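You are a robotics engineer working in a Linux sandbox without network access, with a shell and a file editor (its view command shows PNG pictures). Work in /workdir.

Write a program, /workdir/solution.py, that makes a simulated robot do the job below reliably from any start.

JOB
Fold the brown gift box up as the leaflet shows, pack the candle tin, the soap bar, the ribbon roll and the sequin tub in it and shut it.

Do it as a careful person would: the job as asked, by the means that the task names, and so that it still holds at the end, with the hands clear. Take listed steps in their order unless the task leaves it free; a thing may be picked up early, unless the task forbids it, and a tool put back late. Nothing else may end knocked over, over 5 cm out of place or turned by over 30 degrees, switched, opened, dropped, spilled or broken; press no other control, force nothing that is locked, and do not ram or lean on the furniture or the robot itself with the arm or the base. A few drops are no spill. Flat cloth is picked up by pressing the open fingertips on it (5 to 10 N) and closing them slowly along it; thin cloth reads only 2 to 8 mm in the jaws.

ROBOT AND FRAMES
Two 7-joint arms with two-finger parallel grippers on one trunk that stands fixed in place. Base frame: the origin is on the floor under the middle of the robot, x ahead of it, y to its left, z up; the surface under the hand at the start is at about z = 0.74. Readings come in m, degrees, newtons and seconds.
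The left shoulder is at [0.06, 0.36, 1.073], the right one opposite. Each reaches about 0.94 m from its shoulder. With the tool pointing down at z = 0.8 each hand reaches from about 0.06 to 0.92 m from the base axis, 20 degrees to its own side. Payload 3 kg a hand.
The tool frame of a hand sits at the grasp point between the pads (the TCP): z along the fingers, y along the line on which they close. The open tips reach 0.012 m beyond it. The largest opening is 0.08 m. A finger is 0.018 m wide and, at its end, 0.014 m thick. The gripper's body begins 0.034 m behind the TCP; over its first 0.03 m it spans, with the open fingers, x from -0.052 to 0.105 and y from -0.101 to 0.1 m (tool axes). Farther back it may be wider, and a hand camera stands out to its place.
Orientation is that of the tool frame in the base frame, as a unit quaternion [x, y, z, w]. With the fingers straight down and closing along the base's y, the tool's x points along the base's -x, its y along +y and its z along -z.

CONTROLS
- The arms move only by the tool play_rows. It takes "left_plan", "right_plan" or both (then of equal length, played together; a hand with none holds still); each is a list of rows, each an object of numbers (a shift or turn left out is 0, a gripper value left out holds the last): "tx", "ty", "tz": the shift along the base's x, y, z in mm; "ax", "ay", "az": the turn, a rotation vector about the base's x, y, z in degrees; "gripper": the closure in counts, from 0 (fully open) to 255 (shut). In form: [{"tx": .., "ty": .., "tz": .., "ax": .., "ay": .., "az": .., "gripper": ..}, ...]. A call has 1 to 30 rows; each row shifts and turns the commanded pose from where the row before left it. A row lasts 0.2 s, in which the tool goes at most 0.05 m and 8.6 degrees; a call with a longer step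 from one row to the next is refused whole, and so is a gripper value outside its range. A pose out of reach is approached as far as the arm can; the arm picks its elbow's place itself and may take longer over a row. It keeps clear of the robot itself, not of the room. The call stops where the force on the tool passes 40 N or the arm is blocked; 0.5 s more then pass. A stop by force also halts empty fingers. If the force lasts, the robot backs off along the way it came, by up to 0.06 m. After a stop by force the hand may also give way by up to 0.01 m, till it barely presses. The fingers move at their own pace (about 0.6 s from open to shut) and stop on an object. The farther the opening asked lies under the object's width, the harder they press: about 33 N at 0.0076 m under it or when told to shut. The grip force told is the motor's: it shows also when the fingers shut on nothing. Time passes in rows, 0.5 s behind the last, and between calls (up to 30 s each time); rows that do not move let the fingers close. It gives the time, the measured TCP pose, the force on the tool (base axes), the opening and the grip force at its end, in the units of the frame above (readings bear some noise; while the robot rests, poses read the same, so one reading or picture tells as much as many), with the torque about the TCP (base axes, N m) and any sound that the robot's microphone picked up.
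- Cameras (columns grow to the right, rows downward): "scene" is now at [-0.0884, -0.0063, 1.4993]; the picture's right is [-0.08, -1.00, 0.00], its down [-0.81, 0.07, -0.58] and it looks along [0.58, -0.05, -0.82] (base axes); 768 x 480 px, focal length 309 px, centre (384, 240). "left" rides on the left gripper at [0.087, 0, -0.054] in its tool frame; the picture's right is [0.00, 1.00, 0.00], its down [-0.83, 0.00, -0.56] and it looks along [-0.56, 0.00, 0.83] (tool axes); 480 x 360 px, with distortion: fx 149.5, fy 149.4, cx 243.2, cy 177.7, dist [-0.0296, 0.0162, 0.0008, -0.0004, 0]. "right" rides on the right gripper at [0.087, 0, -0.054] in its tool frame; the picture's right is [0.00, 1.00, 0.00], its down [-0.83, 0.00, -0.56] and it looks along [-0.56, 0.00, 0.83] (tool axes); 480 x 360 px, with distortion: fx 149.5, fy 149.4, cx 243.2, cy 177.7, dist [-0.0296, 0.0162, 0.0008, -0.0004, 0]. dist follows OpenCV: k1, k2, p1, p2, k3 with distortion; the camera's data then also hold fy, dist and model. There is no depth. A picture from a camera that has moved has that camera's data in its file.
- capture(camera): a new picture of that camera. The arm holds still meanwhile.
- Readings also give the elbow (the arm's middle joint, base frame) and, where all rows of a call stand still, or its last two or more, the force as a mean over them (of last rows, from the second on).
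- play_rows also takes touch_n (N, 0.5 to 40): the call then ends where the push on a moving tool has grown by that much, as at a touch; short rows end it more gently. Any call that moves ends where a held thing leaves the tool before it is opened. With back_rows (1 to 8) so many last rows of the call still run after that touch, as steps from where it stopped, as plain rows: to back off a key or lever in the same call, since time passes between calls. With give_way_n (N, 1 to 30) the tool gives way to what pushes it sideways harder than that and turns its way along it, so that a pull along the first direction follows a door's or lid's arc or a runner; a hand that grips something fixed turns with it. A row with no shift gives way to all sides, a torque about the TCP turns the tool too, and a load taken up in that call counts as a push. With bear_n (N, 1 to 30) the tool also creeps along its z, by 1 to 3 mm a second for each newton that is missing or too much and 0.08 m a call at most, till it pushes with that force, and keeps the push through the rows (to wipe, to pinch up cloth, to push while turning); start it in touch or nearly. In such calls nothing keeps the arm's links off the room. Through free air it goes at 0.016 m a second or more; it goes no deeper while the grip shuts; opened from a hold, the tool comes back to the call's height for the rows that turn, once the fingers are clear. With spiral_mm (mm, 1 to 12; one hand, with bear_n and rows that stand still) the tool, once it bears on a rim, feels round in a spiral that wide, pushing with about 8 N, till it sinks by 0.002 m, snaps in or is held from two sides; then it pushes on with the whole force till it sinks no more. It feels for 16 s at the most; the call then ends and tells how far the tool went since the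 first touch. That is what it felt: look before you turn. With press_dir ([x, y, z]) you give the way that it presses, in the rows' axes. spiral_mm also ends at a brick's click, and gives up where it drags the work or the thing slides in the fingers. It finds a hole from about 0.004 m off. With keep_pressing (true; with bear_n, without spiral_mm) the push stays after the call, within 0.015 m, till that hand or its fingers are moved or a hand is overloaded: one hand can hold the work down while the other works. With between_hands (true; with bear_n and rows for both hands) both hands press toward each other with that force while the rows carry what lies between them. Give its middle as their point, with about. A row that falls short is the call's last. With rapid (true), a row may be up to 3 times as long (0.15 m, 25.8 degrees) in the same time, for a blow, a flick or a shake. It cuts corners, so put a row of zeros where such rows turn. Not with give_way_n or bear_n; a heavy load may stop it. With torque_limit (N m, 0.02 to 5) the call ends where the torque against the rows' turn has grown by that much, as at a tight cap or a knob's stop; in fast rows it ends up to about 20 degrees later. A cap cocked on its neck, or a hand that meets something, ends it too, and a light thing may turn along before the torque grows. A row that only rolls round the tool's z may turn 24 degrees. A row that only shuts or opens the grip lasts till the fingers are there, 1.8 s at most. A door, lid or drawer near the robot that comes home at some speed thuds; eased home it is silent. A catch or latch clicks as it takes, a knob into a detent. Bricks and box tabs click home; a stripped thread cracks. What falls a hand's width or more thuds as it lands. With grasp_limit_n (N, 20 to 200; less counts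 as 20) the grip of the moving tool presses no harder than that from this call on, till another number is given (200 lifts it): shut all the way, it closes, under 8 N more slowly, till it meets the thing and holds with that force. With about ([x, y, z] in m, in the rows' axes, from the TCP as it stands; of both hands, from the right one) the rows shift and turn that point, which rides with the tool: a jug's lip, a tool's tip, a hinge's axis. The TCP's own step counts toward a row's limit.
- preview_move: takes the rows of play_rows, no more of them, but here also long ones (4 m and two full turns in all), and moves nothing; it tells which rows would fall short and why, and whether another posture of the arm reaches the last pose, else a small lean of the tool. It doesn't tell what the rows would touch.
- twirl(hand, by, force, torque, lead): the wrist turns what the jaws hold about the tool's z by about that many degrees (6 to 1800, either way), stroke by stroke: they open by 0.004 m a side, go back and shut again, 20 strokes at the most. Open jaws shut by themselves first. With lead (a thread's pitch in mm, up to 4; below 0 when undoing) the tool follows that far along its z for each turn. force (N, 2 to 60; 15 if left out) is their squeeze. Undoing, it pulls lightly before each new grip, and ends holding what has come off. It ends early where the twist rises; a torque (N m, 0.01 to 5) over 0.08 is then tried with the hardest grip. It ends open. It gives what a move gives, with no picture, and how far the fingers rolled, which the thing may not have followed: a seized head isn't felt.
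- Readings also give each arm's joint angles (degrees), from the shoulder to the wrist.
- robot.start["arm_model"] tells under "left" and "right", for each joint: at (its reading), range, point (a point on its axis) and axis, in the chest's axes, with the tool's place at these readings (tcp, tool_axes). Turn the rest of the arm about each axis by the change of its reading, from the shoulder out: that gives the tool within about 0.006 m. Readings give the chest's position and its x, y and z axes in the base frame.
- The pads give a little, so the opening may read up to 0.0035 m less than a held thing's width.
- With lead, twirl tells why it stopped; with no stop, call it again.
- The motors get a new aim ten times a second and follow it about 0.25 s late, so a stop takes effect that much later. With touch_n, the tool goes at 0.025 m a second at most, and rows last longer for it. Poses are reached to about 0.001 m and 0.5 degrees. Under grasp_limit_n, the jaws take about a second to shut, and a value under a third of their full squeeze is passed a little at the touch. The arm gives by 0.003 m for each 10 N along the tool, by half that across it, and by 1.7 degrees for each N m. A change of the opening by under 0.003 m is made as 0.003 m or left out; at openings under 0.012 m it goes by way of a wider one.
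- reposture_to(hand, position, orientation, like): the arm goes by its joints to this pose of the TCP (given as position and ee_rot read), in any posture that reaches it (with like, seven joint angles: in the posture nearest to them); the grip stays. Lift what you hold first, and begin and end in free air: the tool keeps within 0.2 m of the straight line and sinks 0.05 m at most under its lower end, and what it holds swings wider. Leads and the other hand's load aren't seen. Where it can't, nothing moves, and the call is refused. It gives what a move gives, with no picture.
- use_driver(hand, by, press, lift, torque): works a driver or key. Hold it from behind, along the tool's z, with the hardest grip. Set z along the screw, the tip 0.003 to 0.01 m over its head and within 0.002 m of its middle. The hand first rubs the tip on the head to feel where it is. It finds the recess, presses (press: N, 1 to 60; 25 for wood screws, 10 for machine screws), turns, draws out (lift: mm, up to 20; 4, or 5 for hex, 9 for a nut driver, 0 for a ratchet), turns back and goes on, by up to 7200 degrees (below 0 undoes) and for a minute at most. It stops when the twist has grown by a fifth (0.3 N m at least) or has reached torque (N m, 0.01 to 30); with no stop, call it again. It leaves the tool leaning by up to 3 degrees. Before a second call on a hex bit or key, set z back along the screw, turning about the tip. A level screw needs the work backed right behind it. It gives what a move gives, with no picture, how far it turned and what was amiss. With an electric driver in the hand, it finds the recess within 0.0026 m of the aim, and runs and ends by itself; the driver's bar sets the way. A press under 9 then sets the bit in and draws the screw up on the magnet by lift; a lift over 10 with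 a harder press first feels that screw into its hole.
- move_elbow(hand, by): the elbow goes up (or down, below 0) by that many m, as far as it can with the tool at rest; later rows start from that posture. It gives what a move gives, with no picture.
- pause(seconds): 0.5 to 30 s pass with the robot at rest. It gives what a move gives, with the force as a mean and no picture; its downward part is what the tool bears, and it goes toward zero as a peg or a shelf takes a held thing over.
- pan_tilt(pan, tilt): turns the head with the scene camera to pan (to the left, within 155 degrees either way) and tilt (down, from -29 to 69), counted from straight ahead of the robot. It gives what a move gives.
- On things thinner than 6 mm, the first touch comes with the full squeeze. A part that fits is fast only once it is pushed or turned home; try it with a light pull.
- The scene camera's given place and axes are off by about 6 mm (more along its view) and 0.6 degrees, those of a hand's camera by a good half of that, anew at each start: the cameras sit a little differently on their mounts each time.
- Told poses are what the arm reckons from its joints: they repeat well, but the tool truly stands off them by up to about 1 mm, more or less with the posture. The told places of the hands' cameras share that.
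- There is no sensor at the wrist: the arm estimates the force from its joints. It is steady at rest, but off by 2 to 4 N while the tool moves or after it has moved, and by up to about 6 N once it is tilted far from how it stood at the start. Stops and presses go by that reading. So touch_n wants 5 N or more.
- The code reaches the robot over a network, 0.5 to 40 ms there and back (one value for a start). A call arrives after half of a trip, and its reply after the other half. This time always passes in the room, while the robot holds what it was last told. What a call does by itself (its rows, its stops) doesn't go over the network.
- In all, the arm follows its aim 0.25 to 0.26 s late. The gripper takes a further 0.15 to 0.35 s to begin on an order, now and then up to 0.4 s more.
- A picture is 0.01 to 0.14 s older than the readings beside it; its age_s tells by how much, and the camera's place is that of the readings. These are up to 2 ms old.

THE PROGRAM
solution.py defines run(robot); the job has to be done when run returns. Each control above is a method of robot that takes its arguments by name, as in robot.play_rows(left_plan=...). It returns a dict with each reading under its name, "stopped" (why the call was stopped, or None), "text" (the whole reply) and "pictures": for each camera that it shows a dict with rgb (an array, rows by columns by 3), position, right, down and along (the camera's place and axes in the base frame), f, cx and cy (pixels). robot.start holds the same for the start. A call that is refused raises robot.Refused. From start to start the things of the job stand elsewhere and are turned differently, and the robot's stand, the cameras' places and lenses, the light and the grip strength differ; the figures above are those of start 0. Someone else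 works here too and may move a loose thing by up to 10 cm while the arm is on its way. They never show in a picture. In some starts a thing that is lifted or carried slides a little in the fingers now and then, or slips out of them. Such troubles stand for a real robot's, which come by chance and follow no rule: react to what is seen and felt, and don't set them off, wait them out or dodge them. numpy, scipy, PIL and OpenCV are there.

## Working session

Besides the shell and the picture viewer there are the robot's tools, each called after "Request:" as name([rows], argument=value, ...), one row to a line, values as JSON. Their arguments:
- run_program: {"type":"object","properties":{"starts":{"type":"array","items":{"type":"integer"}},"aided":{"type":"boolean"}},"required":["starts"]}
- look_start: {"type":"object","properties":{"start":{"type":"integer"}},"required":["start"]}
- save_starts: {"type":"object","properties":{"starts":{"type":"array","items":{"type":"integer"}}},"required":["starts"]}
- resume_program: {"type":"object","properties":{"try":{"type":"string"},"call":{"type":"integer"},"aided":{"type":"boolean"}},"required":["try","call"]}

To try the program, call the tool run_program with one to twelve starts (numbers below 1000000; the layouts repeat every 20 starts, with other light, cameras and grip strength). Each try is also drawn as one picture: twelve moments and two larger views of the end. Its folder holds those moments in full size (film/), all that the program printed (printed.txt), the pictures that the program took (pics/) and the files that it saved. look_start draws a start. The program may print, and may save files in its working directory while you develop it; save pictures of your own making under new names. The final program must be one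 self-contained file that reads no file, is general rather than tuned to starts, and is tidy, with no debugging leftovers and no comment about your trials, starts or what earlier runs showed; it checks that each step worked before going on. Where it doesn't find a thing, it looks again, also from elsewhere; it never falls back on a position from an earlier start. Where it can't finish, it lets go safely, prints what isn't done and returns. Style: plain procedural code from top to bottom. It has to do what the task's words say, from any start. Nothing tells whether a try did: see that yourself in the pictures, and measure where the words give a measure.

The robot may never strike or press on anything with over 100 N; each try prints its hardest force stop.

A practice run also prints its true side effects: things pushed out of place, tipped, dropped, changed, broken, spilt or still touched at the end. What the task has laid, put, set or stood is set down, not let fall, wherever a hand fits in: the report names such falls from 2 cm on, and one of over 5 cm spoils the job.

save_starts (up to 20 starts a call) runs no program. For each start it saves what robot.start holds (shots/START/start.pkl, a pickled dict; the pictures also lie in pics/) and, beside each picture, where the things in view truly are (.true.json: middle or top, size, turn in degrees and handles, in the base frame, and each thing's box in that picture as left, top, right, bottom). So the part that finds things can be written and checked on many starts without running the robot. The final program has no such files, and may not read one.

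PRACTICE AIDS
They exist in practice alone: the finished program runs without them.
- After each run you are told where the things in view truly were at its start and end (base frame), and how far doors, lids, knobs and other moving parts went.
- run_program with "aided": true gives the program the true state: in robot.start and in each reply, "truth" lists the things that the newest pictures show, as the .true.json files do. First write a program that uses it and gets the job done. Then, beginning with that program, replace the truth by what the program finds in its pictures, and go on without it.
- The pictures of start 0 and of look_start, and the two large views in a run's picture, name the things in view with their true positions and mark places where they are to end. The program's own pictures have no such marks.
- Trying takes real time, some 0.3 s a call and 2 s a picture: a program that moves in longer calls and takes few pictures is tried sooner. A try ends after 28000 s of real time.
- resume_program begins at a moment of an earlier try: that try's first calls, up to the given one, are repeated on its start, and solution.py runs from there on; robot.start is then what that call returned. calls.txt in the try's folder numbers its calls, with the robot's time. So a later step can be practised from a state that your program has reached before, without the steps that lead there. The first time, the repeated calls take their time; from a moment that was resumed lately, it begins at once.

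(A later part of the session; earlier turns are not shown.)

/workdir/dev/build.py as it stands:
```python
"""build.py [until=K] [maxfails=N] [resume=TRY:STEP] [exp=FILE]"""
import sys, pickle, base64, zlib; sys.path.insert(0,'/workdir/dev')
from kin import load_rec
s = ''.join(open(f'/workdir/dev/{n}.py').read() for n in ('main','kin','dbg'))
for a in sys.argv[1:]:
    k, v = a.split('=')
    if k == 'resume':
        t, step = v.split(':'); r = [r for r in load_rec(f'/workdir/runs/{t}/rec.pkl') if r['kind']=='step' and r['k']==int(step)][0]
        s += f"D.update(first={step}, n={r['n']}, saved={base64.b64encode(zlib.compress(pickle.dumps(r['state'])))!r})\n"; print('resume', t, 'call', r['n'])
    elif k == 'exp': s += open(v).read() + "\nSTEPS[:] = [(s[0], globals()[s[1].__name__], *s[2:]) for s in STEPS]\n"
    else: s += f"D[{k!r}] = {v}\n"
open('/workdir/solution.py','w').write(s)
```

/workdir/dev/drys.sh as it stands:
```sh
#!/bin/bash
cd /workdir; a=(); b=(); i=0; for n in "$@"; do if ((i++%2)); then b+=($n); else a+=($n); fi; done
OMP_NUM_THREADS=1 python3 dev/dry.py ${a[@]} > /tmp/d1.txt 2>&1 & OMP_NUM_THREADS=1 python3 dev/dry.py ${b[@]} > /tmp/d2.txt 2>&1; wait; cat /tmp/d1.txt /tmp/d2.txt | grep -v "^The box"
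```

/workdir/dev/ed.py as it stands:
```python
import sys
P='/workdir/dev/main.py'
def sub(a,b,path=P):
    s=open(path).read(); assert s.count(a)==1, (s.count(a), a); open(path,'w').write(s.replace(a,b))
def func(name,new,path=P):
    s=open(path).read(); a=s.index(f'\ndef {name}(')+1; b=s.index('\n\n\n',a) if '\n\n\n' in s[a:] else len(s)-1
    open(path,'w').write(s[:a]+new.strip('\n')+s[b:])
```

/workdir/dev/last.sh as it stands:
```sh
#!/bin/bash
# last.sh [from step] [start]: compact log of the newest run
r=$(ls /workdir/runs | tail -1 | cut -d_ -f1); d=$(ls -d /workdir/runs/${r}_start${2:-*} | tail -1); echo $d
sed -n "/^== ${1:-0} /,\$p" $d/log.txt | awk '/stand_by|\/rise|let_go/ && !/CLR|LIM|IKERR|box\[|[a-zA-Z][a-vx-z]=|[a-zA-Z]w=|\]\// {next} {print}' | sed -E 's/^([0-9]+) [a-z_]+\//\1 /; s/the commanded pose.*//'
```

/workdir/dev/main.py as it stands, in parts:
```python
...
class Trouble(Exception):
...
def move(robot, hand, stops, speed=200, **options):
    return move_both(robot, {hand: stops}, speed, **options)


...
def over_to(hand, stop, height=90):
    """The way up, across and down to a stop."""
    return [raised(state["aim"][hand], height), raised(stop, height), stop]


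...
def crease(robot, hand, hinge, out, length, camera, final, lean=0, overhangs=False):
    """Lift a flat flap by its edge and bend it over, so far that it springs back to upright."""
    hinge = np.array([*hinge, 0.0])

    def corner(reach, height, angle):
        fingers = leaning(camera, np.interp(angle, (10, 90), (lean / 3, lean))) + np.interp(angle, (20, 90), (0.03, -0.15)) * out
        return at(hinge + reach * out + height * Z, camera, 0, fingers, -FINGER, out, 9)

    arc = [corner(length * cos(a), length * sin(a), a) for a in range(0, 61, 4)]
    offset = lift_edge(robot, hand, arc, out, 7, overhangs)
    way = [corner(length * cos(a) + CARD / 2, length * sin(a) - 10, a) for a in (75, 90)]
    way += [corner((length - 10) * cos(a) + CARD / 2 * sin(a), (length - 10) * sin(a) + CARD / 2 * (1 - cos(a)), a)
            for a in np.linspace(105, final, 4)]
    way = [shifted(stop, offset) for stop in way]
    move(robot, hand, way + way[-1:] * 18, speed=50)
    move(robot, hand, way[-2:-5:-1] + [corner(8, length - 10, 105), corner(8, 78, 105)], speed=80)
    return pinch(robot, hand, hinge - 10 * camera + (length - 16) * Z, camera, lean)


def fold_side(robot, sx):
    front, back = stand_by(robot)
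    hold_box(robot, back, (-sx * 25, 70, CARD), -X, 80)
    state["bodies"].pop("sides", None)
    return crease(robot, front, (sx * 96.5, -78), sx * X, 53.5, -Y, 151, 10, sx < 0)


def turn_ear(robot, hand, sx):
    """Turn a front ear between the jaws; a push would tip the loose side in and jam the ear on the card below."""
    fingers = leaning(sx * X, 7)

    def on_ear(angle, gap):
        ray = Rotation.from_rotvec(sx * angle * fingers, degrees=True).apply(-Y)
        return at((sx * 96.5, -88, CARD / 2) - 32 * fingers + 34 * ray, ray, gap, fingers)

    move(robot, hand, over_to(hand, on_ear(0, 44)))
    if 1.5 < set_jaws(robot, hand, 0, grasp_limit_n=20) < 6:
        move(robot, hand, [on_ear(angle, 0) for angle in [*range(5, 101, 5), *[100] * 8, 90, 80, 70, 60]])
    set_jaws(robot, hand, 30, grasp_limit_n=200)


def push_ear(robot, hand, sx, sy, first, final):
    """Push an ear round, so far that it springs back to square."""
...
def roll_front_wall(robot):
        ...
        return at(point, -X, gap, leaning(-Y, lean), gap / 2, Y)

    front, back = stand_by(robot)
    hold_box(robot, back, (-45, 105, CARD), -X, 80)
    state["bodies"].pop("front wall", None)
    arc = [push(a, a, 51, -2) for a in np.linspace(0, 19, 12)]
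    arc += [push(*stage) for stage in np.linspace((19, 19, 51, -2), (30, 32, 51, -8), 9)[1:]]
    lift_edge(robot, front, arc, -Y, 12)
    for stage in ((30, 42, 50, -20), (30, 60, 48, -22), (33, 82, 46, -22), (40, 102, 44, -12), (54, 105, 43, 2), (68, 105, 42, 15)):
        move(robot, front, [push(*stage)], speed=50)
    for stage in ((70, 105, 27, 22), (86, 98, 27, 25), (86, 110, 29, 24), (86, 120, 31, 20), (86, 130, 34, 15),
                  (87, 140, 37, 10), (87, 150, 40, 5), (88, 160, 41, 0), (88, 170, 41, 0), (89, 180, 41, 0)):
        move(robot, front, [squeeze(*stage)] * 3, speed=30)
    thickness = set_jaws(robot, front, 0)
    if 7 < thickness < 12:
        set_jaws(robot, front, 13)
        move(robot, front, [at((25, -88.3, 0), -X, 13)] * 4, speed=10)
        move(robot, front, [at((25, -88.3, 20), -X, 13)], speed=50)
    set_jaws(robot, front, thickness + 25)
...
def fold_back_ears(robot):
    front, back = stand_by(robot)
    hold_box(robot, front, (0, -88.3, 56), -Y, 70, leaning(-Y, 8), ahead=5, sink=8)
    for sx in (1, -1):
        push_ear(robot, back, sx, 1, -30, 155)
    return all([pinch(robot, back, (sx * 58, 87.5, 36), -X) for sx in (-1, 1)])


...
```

Request:
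resume_program(try="044_start8", call=71, aided=true)

```text
start 8: the program ran to its end; ended at 312 s after 79 calls; force stops 0; side effects: fair box is still touched; fair box back is still touched; picture: runs/050_start8/film.png
truly, at the start (base frame, m): brown gift box middle [0.542, -0.087, 0.741], turned -1.0 degrees; candle tin middle [0.615, -0.406, 0.753], turned -20.0 degrees; brown gift box inside top [0.542, -0.085, 0.743], turned -1.0 degrees; soap bar middle [0.544, -0.508, 0.752], turned -123.0 degrees; ribbon roll middle [0.587, 0.372, 0.75], turned 12.0 degrees; sequin tub middle [0.688, 0.34, 0.752], turned -95.0 degrees; brown gift box lid flap middle [0.548, 0.253, 0.741], turned to 0.0 degrees (shut 90.0, open 0.0); brown gift box lid middle [0.546, 0.144, 0.741], turned to 0.0 degrees (shut 90.0, open 0.0); brown gift box inner wall middle [0.54, -0.264, 0.741], turned to -0.0 degrees (shut 90.0, open 0.0); brown gift box left lid wing middle [0.433, 0.15, 0.741], turned to 0.0 degrees (shut 90.0, open 0.0); brown gift box wall top middle [0.54, -0.235, 0.741], turned to -0.0 degrees (shut 90.0, open 0.0); brown gift box front wall middle [0.541, -0.205, 0.741], turned to -0.0 degrees (shut 90.0, open 0.0); brown gift box right lid wing middle [0.659, 0.146, 0.741], turned to 0.0 degrees (shut 90.0, open 0.0); brown gift box back wall middle [0.544, 0.031, 0.741], turned to -0.0 degrees (shut 90.0, open 0.0); brown gift box left front ear middle [0.418, -0.202, 0.741], turned to -0.0 degrees (shut 90.0, open 0.0); brown gift box right front ear middle [0.664, -0.206, 0.741], turned to -0.0 degrees (shut 90.0, open 0.0)
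truly, at the end (base frame, m): brown gift box middle [0.502, -0.029, 0.741], turned 0.0 degrees; brown gift box inside top [0.502, -0.027, 0.743], turned 0.0 degrees; soap bar middle [0.544, -0.508, 0.752], turned -123.0 degrees; ribbon roll middle [0.585, 0.485, 0.75], turned 13.0 degrees; sequin tub middle [0.693, 0.484, 0.752], turned -95.0 degrees; brown gift box back wall middle [0.501, 0.09, 0.741], turned to -0.0 degrees (shut 90.0, open 0.0); brown gift box left front ear middle [0.388, -0.139, 0.77], turned to -45.2 degrees (shut 90.0, open 0.0); brown gift box right back ear middle [0.615, 0.081, 0.77], turned to -44.9 degrees (shut 90.0, open 0.0); brown gift box left side middle [0.408, -0.03, 0.768], turned to 96.5 degrees (shut 90.0, open 0.0); brown gift box right side middle [0.595, -0.028, 0.768], turned to 96.5 degrees (shut 90.0, open 0.0); brown gift box left back ear middle [0.387, 0.079, 0.77], turned to -45.2 degrees (shut 90.0, open 0.0); brown gift box lid middle [0.5, 0.203, 0.741], turned to 0.0 degrees (shut 90.0, open 0.0); brown gift box front wall middle [0.503, -0.147, 0.742], turned to 0.0 degrees (shut 90.0, open 0.0); brown gift box wall top middle [0.503, -0.177, 0.742], turned to -0.0 degrees (shut 90.0, open 0.0); brown gift box right lid wing middle [0.612, 0.207, 0.742], turned to 0.0 degrees (shut 90.0, open 0.0); brown gift box inner wall middle [0.503, -0.206, 0.742], turned to -0.0 degrees (shut 90.0, open 0.0)
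truly, parts that move: brown gift box lid flap turns from 90 (shut) to 0 (open) degrees: 0 at the start, 0 to 0 on the way, 0 at the end; brown gift box lid turns from 90 (shut) to 0 (open) degrees: 0 at the start, 0 to 0 on the way, 0 at the end; brown gift box inner wall turns from 90 (shut) to 0 (open) degrees: -0 at the start, -0 to -0 on the way, -0 at the end; brown gift box left lid wing turns from 90 (shut) to 0 (open) degrees: 0 at the start, 0 to 0 on the way, 0 at the end; brown gift box wall top turns from 90 (shut) to 0 (open) degrees: -0 at the start, -0 to -0 on the way, -0 at the end; brown gift box front wall turns from 90 (shut) to 0 (open) degrees: -0 at the start, -0 to -0 on the way, 0 at the end; brown gift box right lid wing turns from 90 (shut) to 0 (open) degrees: 0 at the start, 0 to 0 on the way, 0 at the end; brown gift box back wall turns from 90 (shut) to 0 (open) degrees: -0 at the start, -0 to -0 on the way, -0 at the end
```

```bash
cd /workdir && dev/last.sh 6 | grep -v "lift_edge\|track\| hold "
```

```text
/workdir/runs/050_start8
== 6 fold_side 1
72 rise t=100 l [23.9 294.2 161.9] F[0.8 0.3 0.8] w=80.0 r [8.0 -175.7 142.2] F[-0.7 -1.0 0.4] w=79.7 box[0.5 -0.5 -0.1]
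95 crease t=130 r [110.9 -69.9 57.3] F[4.2 -0.3 2.2] w=0.0 Rs=86
96 crease t=132 r [72.5 -69.2 41.2] F[4.3 2.5 10.1] w=0.0 Rbe=-11 Rfe=-11 Rs=140
97 crease t=136 Rbe=-14 Rfe=-14
98 crease t=138 r [121.3 -70.4 54.4] F[-0.3 -0.2 0.2] w=0.0 Rbe=-1 Rfe=-1 Rs=81
99 crease t=140 r [73.0 -70.0 39.5] F[7.6 1.9 5.8] w=0.0 Rbe=-13 Rfe=-13 Rs=141
100 crease t=157 Rbe=-19 Rfe=-19 Rs=143
101 crease t=159 r [121.3 -70.6 54.6] F[0.4 -0.7 -0.4] w=0.0 Rbe=-8 Rfe=-8 Rs=85
102 crease t=161 r [70.3 -69.5 36.1] F[4.0 0.8 13.2] w=0.0 Rbe=-26 Rfe=-26 Rs=146
103 crease t=166 Rbe=-34 Rfe=-35 Rs=148
104 crease t=168 r [121.2 -69.6 54.0] F[0.4 -0.8 -0.3] w=0.0 Rbe=-14 Rfe=-14 Rs=88
105 crease t=170 r [68.1 -70.2 31.8] F[3.6 0.6 17.4] w=0.0 Rbe=-43 Rfe=-43 Rs=152
106 crease t=174 (hold F[2.8 2.0 9.8]) Rbe=-72 Rfe=-72 Rs=159
107 crease t=177 r [121.5 -70.1 53.7] F[0.4 -0.2 -0.4] w=0.0 Rbe=-38 Rfe=-38 Rs=94
108 crease t=179 r [66.6 -69.4 26.4] F[1.1 -0.1 22.4] w=0.0 Rbe=-77 Rfe=-77 Rs=161
109 crease t=183
110 crease t=185 r [121.4 -70.2 53.5] F[0.7 -0.9 0.0] w=0.0 Rbe=-43 Rfe=-43 Rs=96
111 crease t=188 r [66.4 -69.7 25.9] F[-3.0 -3.1 34.9] w=0.0 Rbe=-79 Rfe=-79 Rs=162
112 crease t=192
113 crease t=194 r [121.5 -70.3 54.1] F[1.5 -0.2 -0.2] w=0.0 Rbe=-45 Rfe=-45 Rs=97
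114 crease t=215
== 7 fold_side -1
133 crease t=246 r [-109.5 -71.3 55.5] F[-2.4 0.7 0.1] w=0.0 Ls=84
134 crease t=248 r [-65.0 -70.4 32.6] F[-7.9 -0.7 20.1] w=0.0 Lbe=-35 Lfe=-35 Ls=150
135 crease t=249 (hold F[1.8 2.4 10.2]) Lbe=-68 Lfe=-68 Ls=158
136 crease t=252 r [-120.9 -71.3 55.1] F[2.0 -0.3 -2.1] w=0.0 Lbe=-31 Lfe=-31 Ls=82
137 crease t=254 r [-64.2 -71.3 27.7] F[-2.4 1.2 12.2] w=0.0 Lbe=-70 Lfe=-70 Ls=159
138 crease t=258 Lbe=-72 Lfe=-72
139 crease t=261 r [-120.6 -71.9 54.5] F[-0.9 -1.5 -0.8] w=0.0 Lbe=-39 Lfe=-39 Ls=93
140 crease t=263 r [-63.9 -71.1 26.0] F[-7.0 -2.5 20.4] w=0.0 Lbe=-78 Lfe=-78 Ls=161
141 crease t=267
142 crease t=270 r [-120.8 -71.7 54.3] F[1.4 -2.0 -0.8] w=0.0 Lbe=-44 Lfe=-44 Ls=96
143 crease t=272 r [-63.9 -71.4 25.8] F[-9.2 -3.9 22.2] w=0.0 Lbe=-79 Lfe=-79 Ls=161
144 crease t=288
145 crease t=291 r [-120.9 -72.1 54.5] F[1.6 -1.8 0.3] w=0.0 Lbe=-45 Lfe=-45 Ls=96
146 crease t=311
== end {'bw': -0.0, 'Lfe': -45.2, 'Rbe': -44.9, 'Ls': 96.5, 'Rs': 96.5, 'Lbe': -45.2, 'fw': 0.0, 'lid': 0.0, 'top': -0.0, 'Rw': 0.0, 'in': -0.0}
```

```bash
cd /workdir && dev/py - <<'E'
from ed import *
sub("53.5, -Y, 151, 10, sx < 0)","53.5, -Y, 166, 10, sx < 0)")
sub("move(robot, hand, way + way[-1:] * 18, speed=50)","move(robot, hand, way + way[-1:] * 30, speed=50)")
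sub("over_to(hand, on_ear(0, 44))","over_to(hand, on_ear(-25, 56))")
sub("[*range(5, 101, 5), *[100] * 8, 90, 80, 70, 60]","[*range(-20, 101, 6), *[100] * 15, 90, 80, 70, 60]")
sub("push_ear(robot, back, sx, 1, -30, 155)","push_ear(robot, back, sx, 1, -65, 155)")
sub("(54, 105, 43, 2), (68, 105, 42, 15)):","(53, 102, 43, 2), (67, 97, 42, 18)):")
sub("((70, 105, 27, 22), (86, 98, 27, 25), (86, 110, 29, 24),","((73, 92, 28, 38), (87, 84, 28, 32), (87, 98, 28, 27), (86, 110, 29, 24),")
E
dev/drys.sh 8 7 | grep -v "LIM [3-8] .4";  python3 dev/build.py resume=044_start8:6
```

```text
#### start 8 edge 394 t 633 calls 401
   12 fold_far_wing | CLR 12 5.7 6.4 | 243 crease/lift_edge
   14 raise_back_wall | CLR 23 8.18 8.18 | 290 stand_by/rise
#### start 7 edge 538 t 637 calls 401
   12 fold_far_wing | CLR 13 5.7 6.4 | 244 crease/lift_edge
   13 fold_flap | CLR 24 5.8 6.4 | 286 crease/pinch
   14 raise_back_wall | CLR 23 5.8 6.4 | 290 stand_by/rise
resume 044_start8 call 71
```

Request:
resume_program(try="044_start8", call=71, aided=true)

```text
start 8: the program ran to its end; ended at 348 s after 135 calls; force stops 1, the hardest at 51 N; side effects: none; picture: runs/051_start8/film.png
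truly, at the start (base frame, m): brown gift box middle [0.542, -0.087, 0.741], turned -1.0 degrees; candle tin middle [0.615, -0.406, 0.753], turned -20.0 degrees; brown gift box inside top [0.542, -0.085, 0.743], turned -1.0 degrees; soap bar middle [0.544, -0.508, 0.752], turned -123.0 degrees; ribbon roll middle [0.587, 0.372, 0.75], turned 12.0 degrees; sequin tub middle [0.688, 0.34, 0.752], turned -95.0 degrees; brown gift box lid flap middle [0.548, 0.253, 0.741], turned to 0.0 degrees (shut 90.0, open 0.0); brown gift box lid middle [0.546, 0.144, 0.741], turned to 0.0 degrees (shut 90.0, open 0.0); brown gift box inner wall middle [0.54, -0.264, 0.741], turned to -0.0 degrees (shut 90.0, open 0.0); brown gift box left lid wing middle [0.433, 0.15, 0.741], turned to 0.0 degrees (shut 90.0, open 0.0); brown gift box wall top middle [0.54, -0.235, 0.741], turned to -0.0 degrees (shut 90.0, open 0.0); brown gift box front wall middle [0.541, -0.205, 0.741], turned to -0.0 degrees (shut 90.0, open 0.0); brown gift box right lid wing middle [0.659, 0.146, 0.741], turned to 0.0 degrees (shut 90.0, open 0.0); brown gift box back wall middle [0.544, 0.031, 0.741], turned to -0.0 degrees (shut 90.0, open 0.0); brown gift box left front ear middle [0.418, -0.202, 0.741], turned to -0.0 degrees (shut 90.0, open 0.0); brown gift box right front ear middle [0.664, -0.206, 0.741], turned to -0.0 degrees (shut 90.0, open 0.0)
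truly, at the end (base frame, m): brown gift box middle [0.497, 0.026, 0.742], turned 1.0 degrees; candle tin middle [0.615, -0.406, 0.753], turned -20.0 degrees; brown gift box inside top [0.497, 0.028, 0.743], turned 1.0 degrees; soap bar middle [0.544, -0.508, 0.752], turned -123.0 degrees; ribbon roll middle [0.585, 0.485, 0.75], turned 13.0 degrees; sequin tub middle [0.693, 0.484, 0.752], turned -95.0 degrees; brown gift box inner wall middle [0.5, -0.105, 0.81], turned to 4.2 degrees (shut 90.0, open 0.0); brown gift box wall top middle [0.5, -0.105, 0.78], turned to 45.7 degrees (shut 90.0, open 0.0); brown gift box front wall middle [0.499, -0.085, 0.759], turned to 41.7 degrees (shut 90.0, open 0.0); brown gift box right front ear middle [0.569, -0.066, 0.771], turned to 79.9 degrees (shut 90.0, open 0.0); brown gift box left side middle [0.398, 0.024, 0.768], turned to 84.1 degrees (shut 90.0, open 0.0); brown gift box left back ear middle [0.379, 0.136, 0.766], turned to -37.0 degrees (shut 90.0, open 0.0); brown gift box left front ear middle [0.428, -0.068, 0.771], turned to 80.1 degrees (shut 90.0, open 0.0); brown gift box back wall middle [0.495, 0.144, 0.742], turned to -0.0 degrees (shut 90.0, open 0.0); brown gift box right side middle [0.597, 0.028, 0.768], turned to 84.0 degrees (shut 90.0, open 0.0); brown gift box right back ear middle [0.611, 0.14, 0.766], turned to -35.4 degrees (shut 90.0, open 0.0)
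truly, parts that move: brown gift box lid flap turns from 90 (shut) to 0 (open) degrees: 0 at the start, 0 to 0 on the way, 0 at the end; brown gift box lid turns from 90 (shut) to 0 (open) degrees: 0 at the start, 0 to 0 on the way, 0 at the end; brown gift box inner wall turns from 90 (shut) to 0 (open) degrees: -0 at the start, -0 to 16.3 on the way, 4.2 at the end; brown gift box left lid wing turns from 90 (shut) to 0 (open) degrees: 0 at the start, 0 to 0 on the way, 0 at the end; brown gift box wall top turns from 90 (shut) to 0 (open) degrees: -0 at the start, -0 to 87.9 on the way, 45.7 at the end; brown gift box front wall turns from 90 (shut) to 0 (open) degrees: -0 at the start, -0.1 to 82.5 on the way, 41.7 at the end; brown gift box right lid wing turns from 90 (shut) to 0 (open) degrees: 0 at the start, 0 to 0 on the way, 0 at the end; brown gift box back wall turns from 90 (shut) to 0 (open) degrees: -0 at the start, -0 to 0.5 on the way, -0 at the end
```

```bash
cd /workdir && dev/last.sh 6 | grep -v "lift_edge\| hold \| pinch t" | sed -E 's/ F\[[-0-9. ]*\]//; s/ t=[0-9]+//' | sed -n '1,/== 9/p' | grep "=.*=\|==\|!!"; dev/last.sh 9 | tail -n +16
```

```text
== 6 fold_side 1
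72 rise l [23.9 294.2 161.8] w=80.0 r [7.9 -175.8 142.2] F[-0.7 -1.0 0.4] w=79.7 box[0.5 -0.5 -0.1]
95 crease r [65.3 -69.0 30.3] w=0.0 Rbe=-66 Rfe=-66 Rs=157
96 crease r [65.2 -69.0 30.1] w=0.0 Rbe=-68 Rfe=-68
97 crease r [120.6 -70.3 90.7] w=0.0 Rbe=-36 Rfe=-36 Rs=91
99 set_jaws r [95.3 -68.4 50.3] w=2.6 Rs=88
== 7 fold_side -1
  track moved 4.0 pose [497.8 -28.9 -0.5] err [-0.4 0.2 0.1] Rfe=-36 Rs=88
  track moved 0.8 pose [497.6 -29.5 -0.5] err [-0.7 -0.4 0.1] Rbe=-36 Rfe=-36 Rs=88
119 crease r [-64.4 -71.0 29.4] w=0.0 Lbe=-68 Lfe=-68 Ls=158
121 crease r [-120.2 -71.9 90.4] w=0.0 Lbe=-37 Lfe=-37 Ls=92
123 set_jaws r [-94.8 -70.2 51.2] w=2.6 Ls=88
== 8 fold_front_ears
  track moved 3.4 pose [498.9 -27.8 -0.0] err [-0.8 0.7 0.3] Lfe=-37 Rfe=-36
  track moved 0.9 pose [498.8 -28.5 -0.1] err [-0.7 -0.2 0.0] Lbe=-37 Lfe=-37 Rbe=-36
138 set_jaws r [116.0 -119.3 43.6] w=2.9 Rfe=-25 Rs=84
139 turn_ear r [69.2 -82.6 49.2] w=2.9 Rfe=100 box[0.6 -0.0 -0.1]
140 turn_ear r [72.7 -105.6 48.8] w=2.9 Rfe=60
141 set_jaws r [72.4 -105.6 48.8] w=29.8 Rfe=55
143 push_ear r [58.4 -67.8 48.0] w=0.0 Rfe=141 Rs=88
144 push_ear r [64.5 -116.7 90.0] w=0.0 Rfe=79 Rs=85
146 set_jaws r [-116.1 -120.2 43.5] w=2.9 Lfe=-25 Ls=83
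147 turn_ear r [-68.9 -82.3 49.0] w=2.9 Lfe=100 Ls=81
148 turn_ear r [-73.2 -105.9 48.7] w=2.9 Lfe=60
149 set_jaws r [-73.6 -106.0 48.2] w=29.8 Lfe=55
151 push_ear r [-60.5 -67.7 48.3] w=0.0 Lfe=142 Ls=87
152 push_ear r [-67.2 -116.8 89.4] w=0.0 Lfe=80
154 set_jaws r [-97.0 -55.4 49.6] w=2.9 Ls=89
158 set_jaws r [95.6 -55.6 49.8] w=2.6 Rs=91
162 set_jaws r [60.5 -89.2 49.6] w=2.6 Rfe=90
163 set_jaws r [61.0 -88.6 49.6] w=39.4 Rfe=79
166 set_jaws r [-63.8 -88.3 49.8] w=2.6 Lfe=90
167 set_jaws r [-63.1 -88.4 49.0] w=39.4 Lfe=80
== 9 roll_front_wall
189 lift_edge t=333 r [24.4 -199.1 95.0] F[1.6 -3.1 -2.8] w=44.2 Lfe=82 Ls=86 Rfe=81 fw=40 in=9 top=10
190 roll_front_wall t=334 r [24.3 -190.2 105.3] F[0.8 -6.4 2.1] w=43.5 fw=42
191 roll_front_wall t=335 r [24.4 -172.9 109.7] F[-1.4 -5.5 5.4] w=43.5 fw=38 in=16 top=30
192 roll_front_wall t=336 r [24.5 -149.5 105.5] F[-2.6 -3.4 2.7] w=43.8 Lfe=80 Rfe=79 fw=34 top=60
193 roll_front_wall t=338 r [24.2 -132.5 90.9] F[-0.1 -4.5 1.7] w=44.2 fw=36 in=14 top=84
194 roll_front_wall t=338 r [24.0 -121.2 82.0] F[-0.9 -3.4 1.5] w=44.2 Lfe=82 Ls=84 Rfe=81 fw=48 in=12 top=88
195 roll_front_wall t=339 r [23.7 -108.5 71.3] F[-0.9 -2.3 0.9] w=44.2 Lfe=84 Rfe=83 Rs=82 fw=58
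196 roll_front_wall t=341 r [23.8 -103.6 71.1] F[-6.7 -9.4 14.9] w=37.1 Lfe=86 Rfe=85 fw=68 in=8 top=71
197 roll_front_wall t=342 r [24.1 -88.4 74.0] F[-5.4 -5.9 22.5] w=38.4 Lfe=88 Rfe=88 fw=82 top=63
198 roll_front_wall t=344 r [24.4 -86.2 73.0] F[-8.2 -6.7 30.0] w=38.1 top=68
199 roll_front_wall t=344 r [25.6 -86.2 72.5] F[1.6 -3.4 4.8] w=39.7 (hold F[-0.8 1.5 4.4]) Rs=84 fw=77 top=75 box[1.6 5.0 0.5]
  !! ['stopped in row 3 (right hand): the force on the tool passed its limit at 51 N (the readings are from after the stop); 
== TROUBLE a hand met something
202 set_jaws t=347 r [25.7 -86.1 71.9] F[1.9 -2.3 1.2] w=49.6 box[1.5 8.8 0.7]
203 rise t=348 r [25.2 -85.5 128.5] F[0.8 -0.5 -1.0] w=49.6 Lfe=80 Rfe=80 fw=42 in=4 top=46 box[-0.5 54.6 1.3]
== end {'in': 4.2, 'top': 45.7, 'fw': 41.7, 'Rfe': 79.9, 'Ls': 84.1, 'Lbe': -37.0, 'Lfe': 80.1, 'bw': -0.0, 'Rs': 84.0, 'Rbe': -35.4}
```

```bash
cd /workdir && wc -l dev/main.py && sed -n 1,470p dev/main.py
```

```text
885 dev/main.py
"""Fold the gift box up, pack it and shut it.

Lengths are in mm and angles in degrees. Box coordinates start under the middle of the box's floor,
with y toward the lid and x away from the robot. A stop is (place, axes, opening) of a hand.
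"""
import math

import cv2
import numpy as np
from scipy.optimize import least_squares
from scipy.spatial import ConvexHull
from scipy.spatial.distance import cdist
from scipy.spatial.transform import Rotation

X, Y, Z = np.eye(3)
TABLE = 740.0
CARD = 2.8
TIP = 12.0
FINGER = 14.0
BASES = {"left": np.array([60.0, 360.0, 0.0]), "right": np.array([60.0, -360.0, 0.0])}
OUTWARD = {"left": Y, "right": -Y}
OVERHEAD = 1e6 * Z

state = {}


class Trouble(Exception):
    """A step cannot be done."""


# Shapes

def unit(v):
    return np.asarray(v, float) / np.linalg.norm(v)


def sin(degrees):
    return np.sin(np.radians(degrees))


def cos(degrees):
    return np.cos(np.radians(degrees))


def prism(outline, top, foot=0):
    """The corners of an upright convex body, from one half of its outline."""
    return np.array([(sx * x, y, z) for x, y in outline for sx in (1, -1) for z in (foot, top)], float)


def drum(radius, top, foot=0):
    return prism([(radius * sin(a), radius * cos(a)) for a in range(0, 181, 15)], top, foot)


def frame_of(pose):
    """Origin and axes for a pose (x, y, yaw); mirrored where x would else point toward the robot."""
    axes = Rotation.from_euler("z", pose[2], degrees=True).as_matrix()
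    return np.array([pose[0], pose[1], TABLE]), axes * [np.sign(axes[0, 0]) or 1, 1, 1]


def placed(body, pose):
    origin, axes = frame_of(pose)
    return origin + np.asarray(body, float) @ axes.T


def rim_of(points):
    """Points 1 mm apart round the convex outline."""
    corners = cv2.convexHull(np.float32(points[:, :2]))[:, 0]
    return np.vstack([np.linspace(a, b, round(math.dist(a, b)), endpoint=False)
                      for a, b in zip(corners, np.roll(corners, 1, 0))])


PANELS = {
    "floor": prism([(96.5, -91.5), (96.5, 144)], CARD),
    "sides": prism([(139, -149), (148.5, -131), (150, -88), (150, 87), (148.5, 129), (139, 147)], CARD),
    "front wall": prism([(91, -203.2), (94.5, -145), (94.5, -91.5)], CARD),
    "lid": prism([(93, 144), (93, 317)], CARD),
    "wings": prism([(92, 150), (109, 156), (123, 170), (137.7, 199), (137.7, 293), (92, 311.5)], CARD),
    "flap": prism([(88, 317), (76, 363.2)], CARD),
}
TRAY = prism([(98, -93.2), (98, 87)], 55)
SHUT_BOX = prism([(98, -93.2), (98, 93)], 56)

# A tint is (log red/green, log blue/green), counted from the table's pink.
CARD_TINT = np.array([-0.01, -0.30])
ITEMS = {
    "candle tin": dict(tint=(0.02, 0.40), within=0.17, coloured=drum(20, 26, 25), body=drum(27, 26), width=54),
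    "soap bar": dict(tint=(-0.50, -0.26), within=0.20, body=prism([(35, -22), (35, 22)], 24), width=44),
    "ribbon roll": dict(tint=(0.35, 0.16), within=0.24, body=drum(22, 20), width=44),
    "sequin tub": dict(tint=(-0.06, -0.91), within=0.40, body=drum(22, 25), width=44),
}


# Moving

def measured(hand):
    reading = state["reading"]
    return np.array(reading[hand + "_position"]) * 1000, Rotation.from_quat(reading[hand + "_ee_rot"]).as_matrix()


def opening(hand):
    return 1000 * state["reading"][hand + "_gripper_width"]


def in_reach(hand, stop):
    """The stop, leaned just enough if the wrist would else come too near the shoulder or too far from it."""
    place, axes, gap = stop
    away = unit((place - BASES[hand]) * [1, 1, 0])
    for lean in sorted(np.arange(-25, 25, 0.5), key=abs):
        leaned = Rotation.from_rotvec(np.cross(Z, away) * lean, degrees=True).as_matrix() @ axes
        fingers = leaned[:, 2]
        wrist = place - 207 * fingers - 88 * unit(away - fingers * (away @ fingers))
        if 228 < math.dist(wrist, BASES[hand] + 1073 * Z) < 707:
            return place, leaned, gap
    return stop


def rows_for(hand, stops, speed):
    """Stops one row apart; a wide turn of the wrist goes by way of the middle of its range."""
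    place, axes, _ = state["aim"][hand]
    rows = []
    for new_place, new_axes, gap in stops:
        legs = [(new_place, new_axes)]
        if np.trace(axes.T @ new_axes) < -0.5:
            legs.insert(0, ((place + new_place) / 2, np.column_stack([-X, Y, -Z])))
        for end_place, end_axes in legs:
            spin = Rotation.from_matrix(end_axes @ axes.T).as_rotvec(degrees=True)
            count = math.ceil(max(1, math.dist(end_place, place) / (0.2 * speed), np.linalg.norm(spin) / 8) - 1e-6)
            for part in np.arange(1, count + 1) / count:
                turned = Rotation.from_rotvec(spin * part, degrees=True).as_matrix() @ axes
                rows.append((place + (end_place - place) * part, turned, gap))
            place, axes = end_place, end_axes
    return rows


def move_both(robot, ways, speed=200, **options):
    """Lead each hand through its stops; tells whether all of them were reached."""
    aims = {hand: rows_for(hand, [in_reach(hand, row) for row in rows_for(hand, stops, speed)], speed)
            for hand, stops in ways.items()}
    count = max(len(rows) for rows in aims.values())
    for first in range(0, count, 30):
        plans = {}
        for hand, rows in aims.items():
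            plan = plans[hand + "_plan"] = []
            for i in range(first, min(first + 30, count)):
                place, axes, gap = rows[min(i, len(rows) - 1)]
                old_place, old_axes, _ = state["aim"][hand]
                spin = Rotation.from_matrix(axes @ old_axes.T).as_rotvec(degrees=True)
                row = dict(zip(("tx", "ty", "tz", "ax", "ay", "az"), np.round([*(place - old_place), *spin], 4).tolist()))
                plan.append(dict(row, gripper=int(round(255 * (1 - min(gap, 80) / 80)))))
                state["aim"][hand] = (place, axes, gap)
        reading = state["reading"] = robot.play_rows(**plans, **options)
        state["clicks"] += reading["text"].count("click")
        if reading["stopped"] or "out of reach" in reading["text"]:
            for hand in BASES if "passed its limit" in reading["text"] else ways:
                state["aim"][hand] = (*measured(hand), state["aim"][hand][2])
            if "passed its limit" in reading["text"]:
                raise Trouble("a hand met something")
            return False
    return True


def move(robot, hand, stops, speed=200, **options):
    return move_both(robot, {hand: stops}, speed, **options)


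def set_jaws(robot, hand, gap, **options):
    move(robot, hand, [(*state["aim"][hand][:2], gap)], **options)
    return opening(hand)


def at(point, camera, gap, fingers=-Z, across=0.0, side=X, ahead=0.0, pose=None):
    """The stop that puts a spot of the fingertips' end on a point of the box (or of another pose).

    The spot lies across from the jaws' middle toward side, and ahead of it toward the camera.
    """
    origin, frame = frame_of(state["box"] if pose is None else pose)
    z = unit(fingers)
    x = unit(camera - z * (camera @ z))
    y = np.cross(z, x)
    y = y if y @ side > 0 else -y
    place = origin + frame @ (np.asarray(point, float) - TIP * z - across * y - ahead * x)
    x, z = frame @ x, frame @ z
    return place, np.column_stack([x, np.cross(z, x), z]), gap


def above(hand, spot, height, roll, gap=80):
    """An upright stop over a spot of the table, the camera rolled outward from the robot's side."""
    return at((spot[0], spot[1], height), -X * cos(roll) + OUTWARD[hand] * sin(roll), gap, pose=(0, 0, 0))


def raised(stop, height):
    place, axes, gap = stop
    return np.array([place[0], place[1], max(place[2], TABLE + height)]), axes, gap


def shifted(stop, by):
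    return stop[0] + by, stop[1], stop[2]


def leaning(toward, degrees):
    """The fingers' direction when the wrist leans toward a level direction."""
    return -Z * cos(degrees) - toward * sin(degrees)


def pressed(hand, stop, sink):
    """The aim that presses straight down; the arm, as it gives, would else slide away from its base."""
    back = BASES[hand] - stop[0] * [1, 1, 0]
    return shifted(stop, sink * (0.38 * unit(back) - Z))


def over_to(hand, stop, height=90):
    """The way up, across and down to a stop."""
    return [raised(state["aim"][hand], height), raised(stop, height), stop]


def rise(robot, hands, height):
    move_both(robot, {hand: [raised(state["aim"][hand], height)] for hand in hands})


def hold(robot, hand, stop, sink=10, height=90):
    move(robot, hand, over_to(hand, shifted(stop, 8 * Z), height))
    move(robot, hand, [shifted(stop, Z), pressed(hand, stop, sink)], speed=25)


def set_elbow(robot, hand):
    """Bring the elbow, which wanders over many moves, a little outward, where the wrists have room side by side."""
    place, axes, gap = state["aim"][hand]
    heading = math.degrees(math.atan2((BASES[hand] - place) @ OUTWARD[hand], place[0] - BASES[hand][0]))
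    state["reading"] = robot.reposture_to(
        hand=hand, position=(place / 1000).tolist(), orientation=Rotation.from_matrix(axes).as_quat().tolist(),
        like=[heading - 20, 10, 20, 140, -20, 35, -70])
    state["aim"][hand] = (*measured(hand), gap)


# Seeing

def capture(robot, camera):
    """A picture with each pixel's tint; the table's pink and the card are its commonest pair of colours."""
    picture = dict(robot.capture(camera=camera)["pictures"][camera], camera=camera)
    rgb = cv2.GaussianBlur(picture["rgb"].astype(np.float32) + 1, (0, 0), 0.6)
    tint = np.log(rgb[..., [0, 2]] / rgb[..., [1]])
    if camera not in state["pink"]:
        counts = cv2.GaussianBlur(np.histogram2d(*tint.reshape(-1, 2).T, 200, [(-1, 1)] * 2)[0], (0, 0), 1.5)
        pairs = counts * np.roll(counts, np.rint(-100 * CARD_TINT).astype(int), (0, 1))
        state["pink"][camera] = np.array(np.unravel_index(pairs.argmax(), pairs.shape)) / 100 - 0.995
    picture["tint"] = (tint - state["pink"][camera]).astype(np.float32)
    picture["tint"][rgb.max(axis=2) < 35] = np.nan
    return picture


def lens(picture):
    """The camera's place and axes, corrected for the way it sits on its mount."""
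    mount = state["mount"].get(picture["camera"], np.zeros(6))
    axes = np.column_stack([picture["right"], picture["down"], picture["along"]])
    return (1000 * np.array(picture["position"]) + axes @ mount[:3],
            axes @ Rotation.from_rotvec(mount[3:], degrees=True).as_matrix())


def grid(middle, half, step):
    steps = np.arange(-(half // step), half // step + 1) * step
    return np.stack(np.meshgrid(middle[0] + steps, middle[1] + steps, [TABLE], indexing="ij"), axis=-1)[:, :, 0]


def tints_at(picture, points):
    eye, axes = lens(picture)
    x, y, depth = np.moveaxis((points - eye) @ axes, -1, 0)
    x, y = (np.clip(v / np.maximum(depth, 1e-3), -5, 5) for v in (x, y))
    k1, k2, p1, p2, k3 = picture.get("dist", [0] * 5)
    r2 = x * x + y * y
    bulge = 1 + r2 * (k1 + r2 * (k2 + r2 * k3))
    column = picture["cx"] - 0.5 + picture["f"] * (x * bulge + 2 * p1 * x * y + p2 * (r2 + 2 * x * x))
    row = picture["cy"] - 0.5 + picture.get("fy", picture["f"]) * (y * bulge + p1 * (r2 + 2 * y * y) + 2 * p2 * x * y)
    row[r2 > 4.5] = -9
    return cv2.remap(picture["tint"], np.float32(column), np.float32(row), cv2.INTER_LINEAR, borderValue=(np.nan, np.nan))


def like(tints, tint, within):
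    return np.uint8(np.linalg.norm(tints - tint, axis=-1) < within)


def beside(mask, solid, reach):
    return cv2.dilate(cv2.erode(mask, np.ones((solid, solid))), np.ones((reach, reach)))


def outside(points, eye, pose, bodies):
    """How far points of the table lie outside the outline of the bodies, as seen from the eye."""
    gaps = []
    for body in bodies:
        rays = placed(body, pose) - eye
        sides = ConvexHull(eye[:2] + rays[:, :2] * (TABLE - eye[2]) / rays[:, 2:]).equations
        gaps.append((points[..., :2] @ sides[:, :2].T + sides[:, 2]).max(axis=-1))
    return np.min(gaps, axis=0)


def card_edges(picture, pose):
    """Rays, in the camera's axes, to where card meets table."""
    points = grid(pose, 420, 1)
    tints = tints_at(picture, points)
    border = cv2.morphologyEx(np.uint8(tints[..., 1] < CARD_TINT[1] / 3), cv2.MORPH_GRADIENT, np.ones((3, 3)))
    border &= beside(like(tints, 0, 0.11), 5, 15) & beside(like(tints, CARD_TINT, 0.16), 5, 15)
    eye, axes = lens(picture)
    return (points[(border > 0) & (points[..., 0] > state["edge"] + 8)][::3] - eye) @ axes


def edge_misses(picture, rays, pose):
    eye, axes = lens(picture)
    rays = rays @ axes.T
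    return outside(eye + rays * (TABLE - eye[2]) / rays[:, 2:], eye, pose, state["bodies"].values())


def search_box(pictures, middle, half, yaws):
    """The rough pose at which the box covers the most card next to the table, and the least table."""
    step, size = 4, 420
    points, patch = grid(middle, half + size, step), grid(middle, size, step)
    views = []
    for picture in pictures:
        tints = tints_at(picture, points)
        table = like(tints, 0, 0.11)
        views.append((lens(picture)[0], np.float32(like(tints, CARD_TINT, 0.13) & beside(table, 3, 9)) - table))
    found = []
    for yaw in yaws:
        score = 0
        for eye, view in views:
            covered = outside(patch, eye, (*middle[:2], yaw), state["bodies"].values()) < 0
            score += cv2.matchTemplate(view, np.float32(covered), cv2.TM_CCORR)
        found.append((score.max(), *grid(middle, half, step).reshape(-1, 3)[score.argmax(), :2], yaw))
    return np.array(max(found)[1:])


def fit_box(pictures, pose, cameras=()):
    """Fit the pose, and the mounts of the cameras named, to the card's edges; also counts the points that fit."""
    edges = [(picture, card_edges(picture, pose)) for picture in pictures]

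    def misses(values):
        state["mount"].update(zip(cameras, values[3:].reshape(-1, 6)))
        seen = [edge_misses(picture, rays, values[:3]) * 250 / np.linalg.norm(rays, axis=1) for picture, rays in edges]
        return np.concatenate([*seen, (values[:3] - pose) / 20, values[3:] / 10])

    values = np.concatenate([pose, np.zeros(6 * len(cameras))])
    for within in (14, 6, 3):
        edges = [(picture, rays[abs(edge_misses(picture, rays, values[:3])) < within]) for picture, rays in edges]
        values = least_squares(misses, values, loss="cauchy", f_scale=within / 4, xtol=1e-5).x
    return values[:3], np.sum(abs(misses(values)) < 1.5)


def track_box(robot, hands):
    """Find the box anew, near where it was; tells how far it has moved."""
    pictures = [capture(robot, hand) for hand in hands]
    old = state["box"]
    near, near_count = fit_box(pictures, old)
    far, far_count = fit_box(pictures, search_box(pictures, old, 120, old[2] + np.arange(-30, 31, 3)))
    if max(near_count, far_count) < 100:
        raise Trouble("the box is not in view")
    state["box"] = far if far_count > 1.4 * near_count else near
    return np.linalg.norm(placed(TRAY, state["box"]) - placed(TRAY, old), axis=1).max()


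def spot_item(pictures, name):
    """Note the pose of the patch of the item's colour that fits its outline best; tells whether one fits."""
    item = ITEMS[name]
    body = item.get("coloured", item["body"])
    found = [(np.inf,)]
    for picture in pictures:
        eye = lens(picture)[0]
        points = grid(eye, 1.6 * (eye[2] - TABLE), 1)
        mask = beside(like(tints_at(picture, points), item["tint"], item["within"]), 3, 3)
        count, patches = cv2.connectedComponents(cv2.dilate(mask, np.ones((45, 45))))
        for patch in range(1, count):
            inside = points[(patches == patch) & (mask > 0)]
            if 600 < len(inside) < 12000:
                rim = rim_of(inside)
                middle, (length, width), yaw = cv2.minAreaRect(np.float32(rim))
                guess = [*middle, yaw + 90 * (width > length), 0]
                fit = least_squares(lambda v: outside(rim, eye, v, [body]) - v[3], guess, max_nfev=20)
                found.append((fit.fun.std() + abs(fit.x[3]) / 4, *fit.x[:3]))
    misfit, *pose = min(found)
    if misfit < 3:
        state["items"][name] = np.array(pose)
    return misfit < 3


def map_table(pictures, scene):
    """Note the table's front edge, its spots with room round them, and those of the leaflet behind the box."""
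    points = grid((650, 0), 750, 3)
    pink = [beside(like(tints_at(picture, points), 0, 0.13), 3, 3) for picture in (*pictures, scene)]
    state["edge"] = points[np.argmin(np.cumsum(np.any(pink[:-1], axis=0).sum(axis=1) - 80)), 0, 0] + 1
    table = np.any(pink, axis=0) | (outside(points, OVERHEAD, state["box"], PANELS.values()) < 0)
    table = cv2.morphologyEx(np.uint8(table & (points[..., 0] > state["edge"])), cv2.MORPH_CLOSE, np.ones((41, 41)))
    spots = points[::3, ::3, :2]
    state["roomy"] = spots[cv2.erode(table, np.ones((41, 41)))[::3, ::3] > 0]
    state["tall"] = spots[(table[::3, ::3] == 0) & (spots[..., 0] > state["edge"] + 300) & (abs(spots[..., 1]) < 550)]


def look_down(robot, middle, spread, height=275, roll=0):
    """Pictures from both hands, held to the left and right of a spot."""
    middle = np.clip([middle[0], middle[1], 0], (400, -150, 0), (720, 150, 0))
    move_both(robot, {hand: over_to(hand, above(hand, middle + spread * out, height, roll), height)
                      for hand, out in OUTWARD.items()})
    return [capture(robot, hand) for hand in BASES]


def survey(robot):
    """Find the flat box, learn from it how the hands' cameras sit, and find the table and the items."""
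    yaws = range(-90, 270, 4)
    pose = search_box([capture(robot, "scene")], (550, 0), 400, yaws)
    high = look_down(robot, placed((-30, 80, 0), pose), 270)
    scene = capture(robot, "scene")
    pose, count = fit_box(high[:1], search_box([*high, scene], (550, 0), 400, yaws))
    if count < 250:
        return False
    middle = placed((0, 80, 0), pose)
    low = look_down(robot, middle, 160, 140, -60) + look_down(robot, middle, 130, 130, 90)
    state["box"], count = fit_box(high + low, pose, list(BASES))
    state["hands"] = ("right", "left") if cos(pose[2]) > 0 else ("left", "right")
    map_table(high, scene)
    for name in ITEMS:
        spot_item(high, name)
    return count > 2600


def search_item(robot, name):
    for ahead, spread in ((110, 300), (180, 450), (150, 150), (260, 320)):
        if spot_item(look_down(robot, (state["edge"] + ahead, 0), spread), name):
            return
    raise Trouble(f"the {name} is not to be seen")


def stand_by(robot):
    """Look at the box from over both of its ends; gives the hand at its front and the one at its lid."""
    front, back = state["hands"]
    stops = {front: at((0, -170, 130), -Y, 80), back: at((20, 300, 150), Y, 80)}
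    rise(robot, BASES, 120)
    for hand, stop in stops.items():
        move(robot, hand, [(stop[0], state["aim"][hand][1], 80)])
    move_both(robot, {hand: [stop] for hand, stop in stops.items()})
    for hand in BASES:
        set_elbow(robot, hand)
    track_box(robot, BASES)
    return front, back


def hold_box(robot, hand, *spot, sink=10, height=90, **details):
    """Press on a spot of the box, given as for at(), and make sure that the box has stayed in place."""
    hold(robot, hand, at(*spot, **details), sink, height)
    if track_box(robot, BASES.keys() - {hand}) > 6:
        raise Trouble("the box has moved")


# Carrying the items

def room_for(name, stop):
    """The room that a hand at this stop has from the other things, as far as it matters."""
    place, axes, _ = stop
    low = [rim_of(placed(ITEMS[other]["body"], pose)) for other, pose in state["items"].items() if other != name]
    if "tray" in state["bodies"]:
        low.append(rim_of(placed(TRAY, state["box"])))
    fingers = place + np.outer((-1, 1), axes[:, 1]) * (ITEMS[name]["width"] / 2 + 16)
    body = place + np.array([(105, 0), (-52, 0), (25, 102), (25, -102), (-25, 102), (-25, -102)]) @ axes[:, :2].T
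    return min(cdist(fingers[:, :2], np.vstack(low)).min() - 14, cdist(body[:, :2], state["tall"]).min(initial=12))


def is_under(robot, hand, name, within):
    """Find the item anew, from elsewhere if need be; tells whether it lies under the hand."""
    if not spot_item([capture(robot, hand)], name):
        search_item(robot, name)
        return False
    return math.dist(state["items"][name][:2], state["aim"][hand][0][:2]) < within


def grip(robot, hand, name):
```

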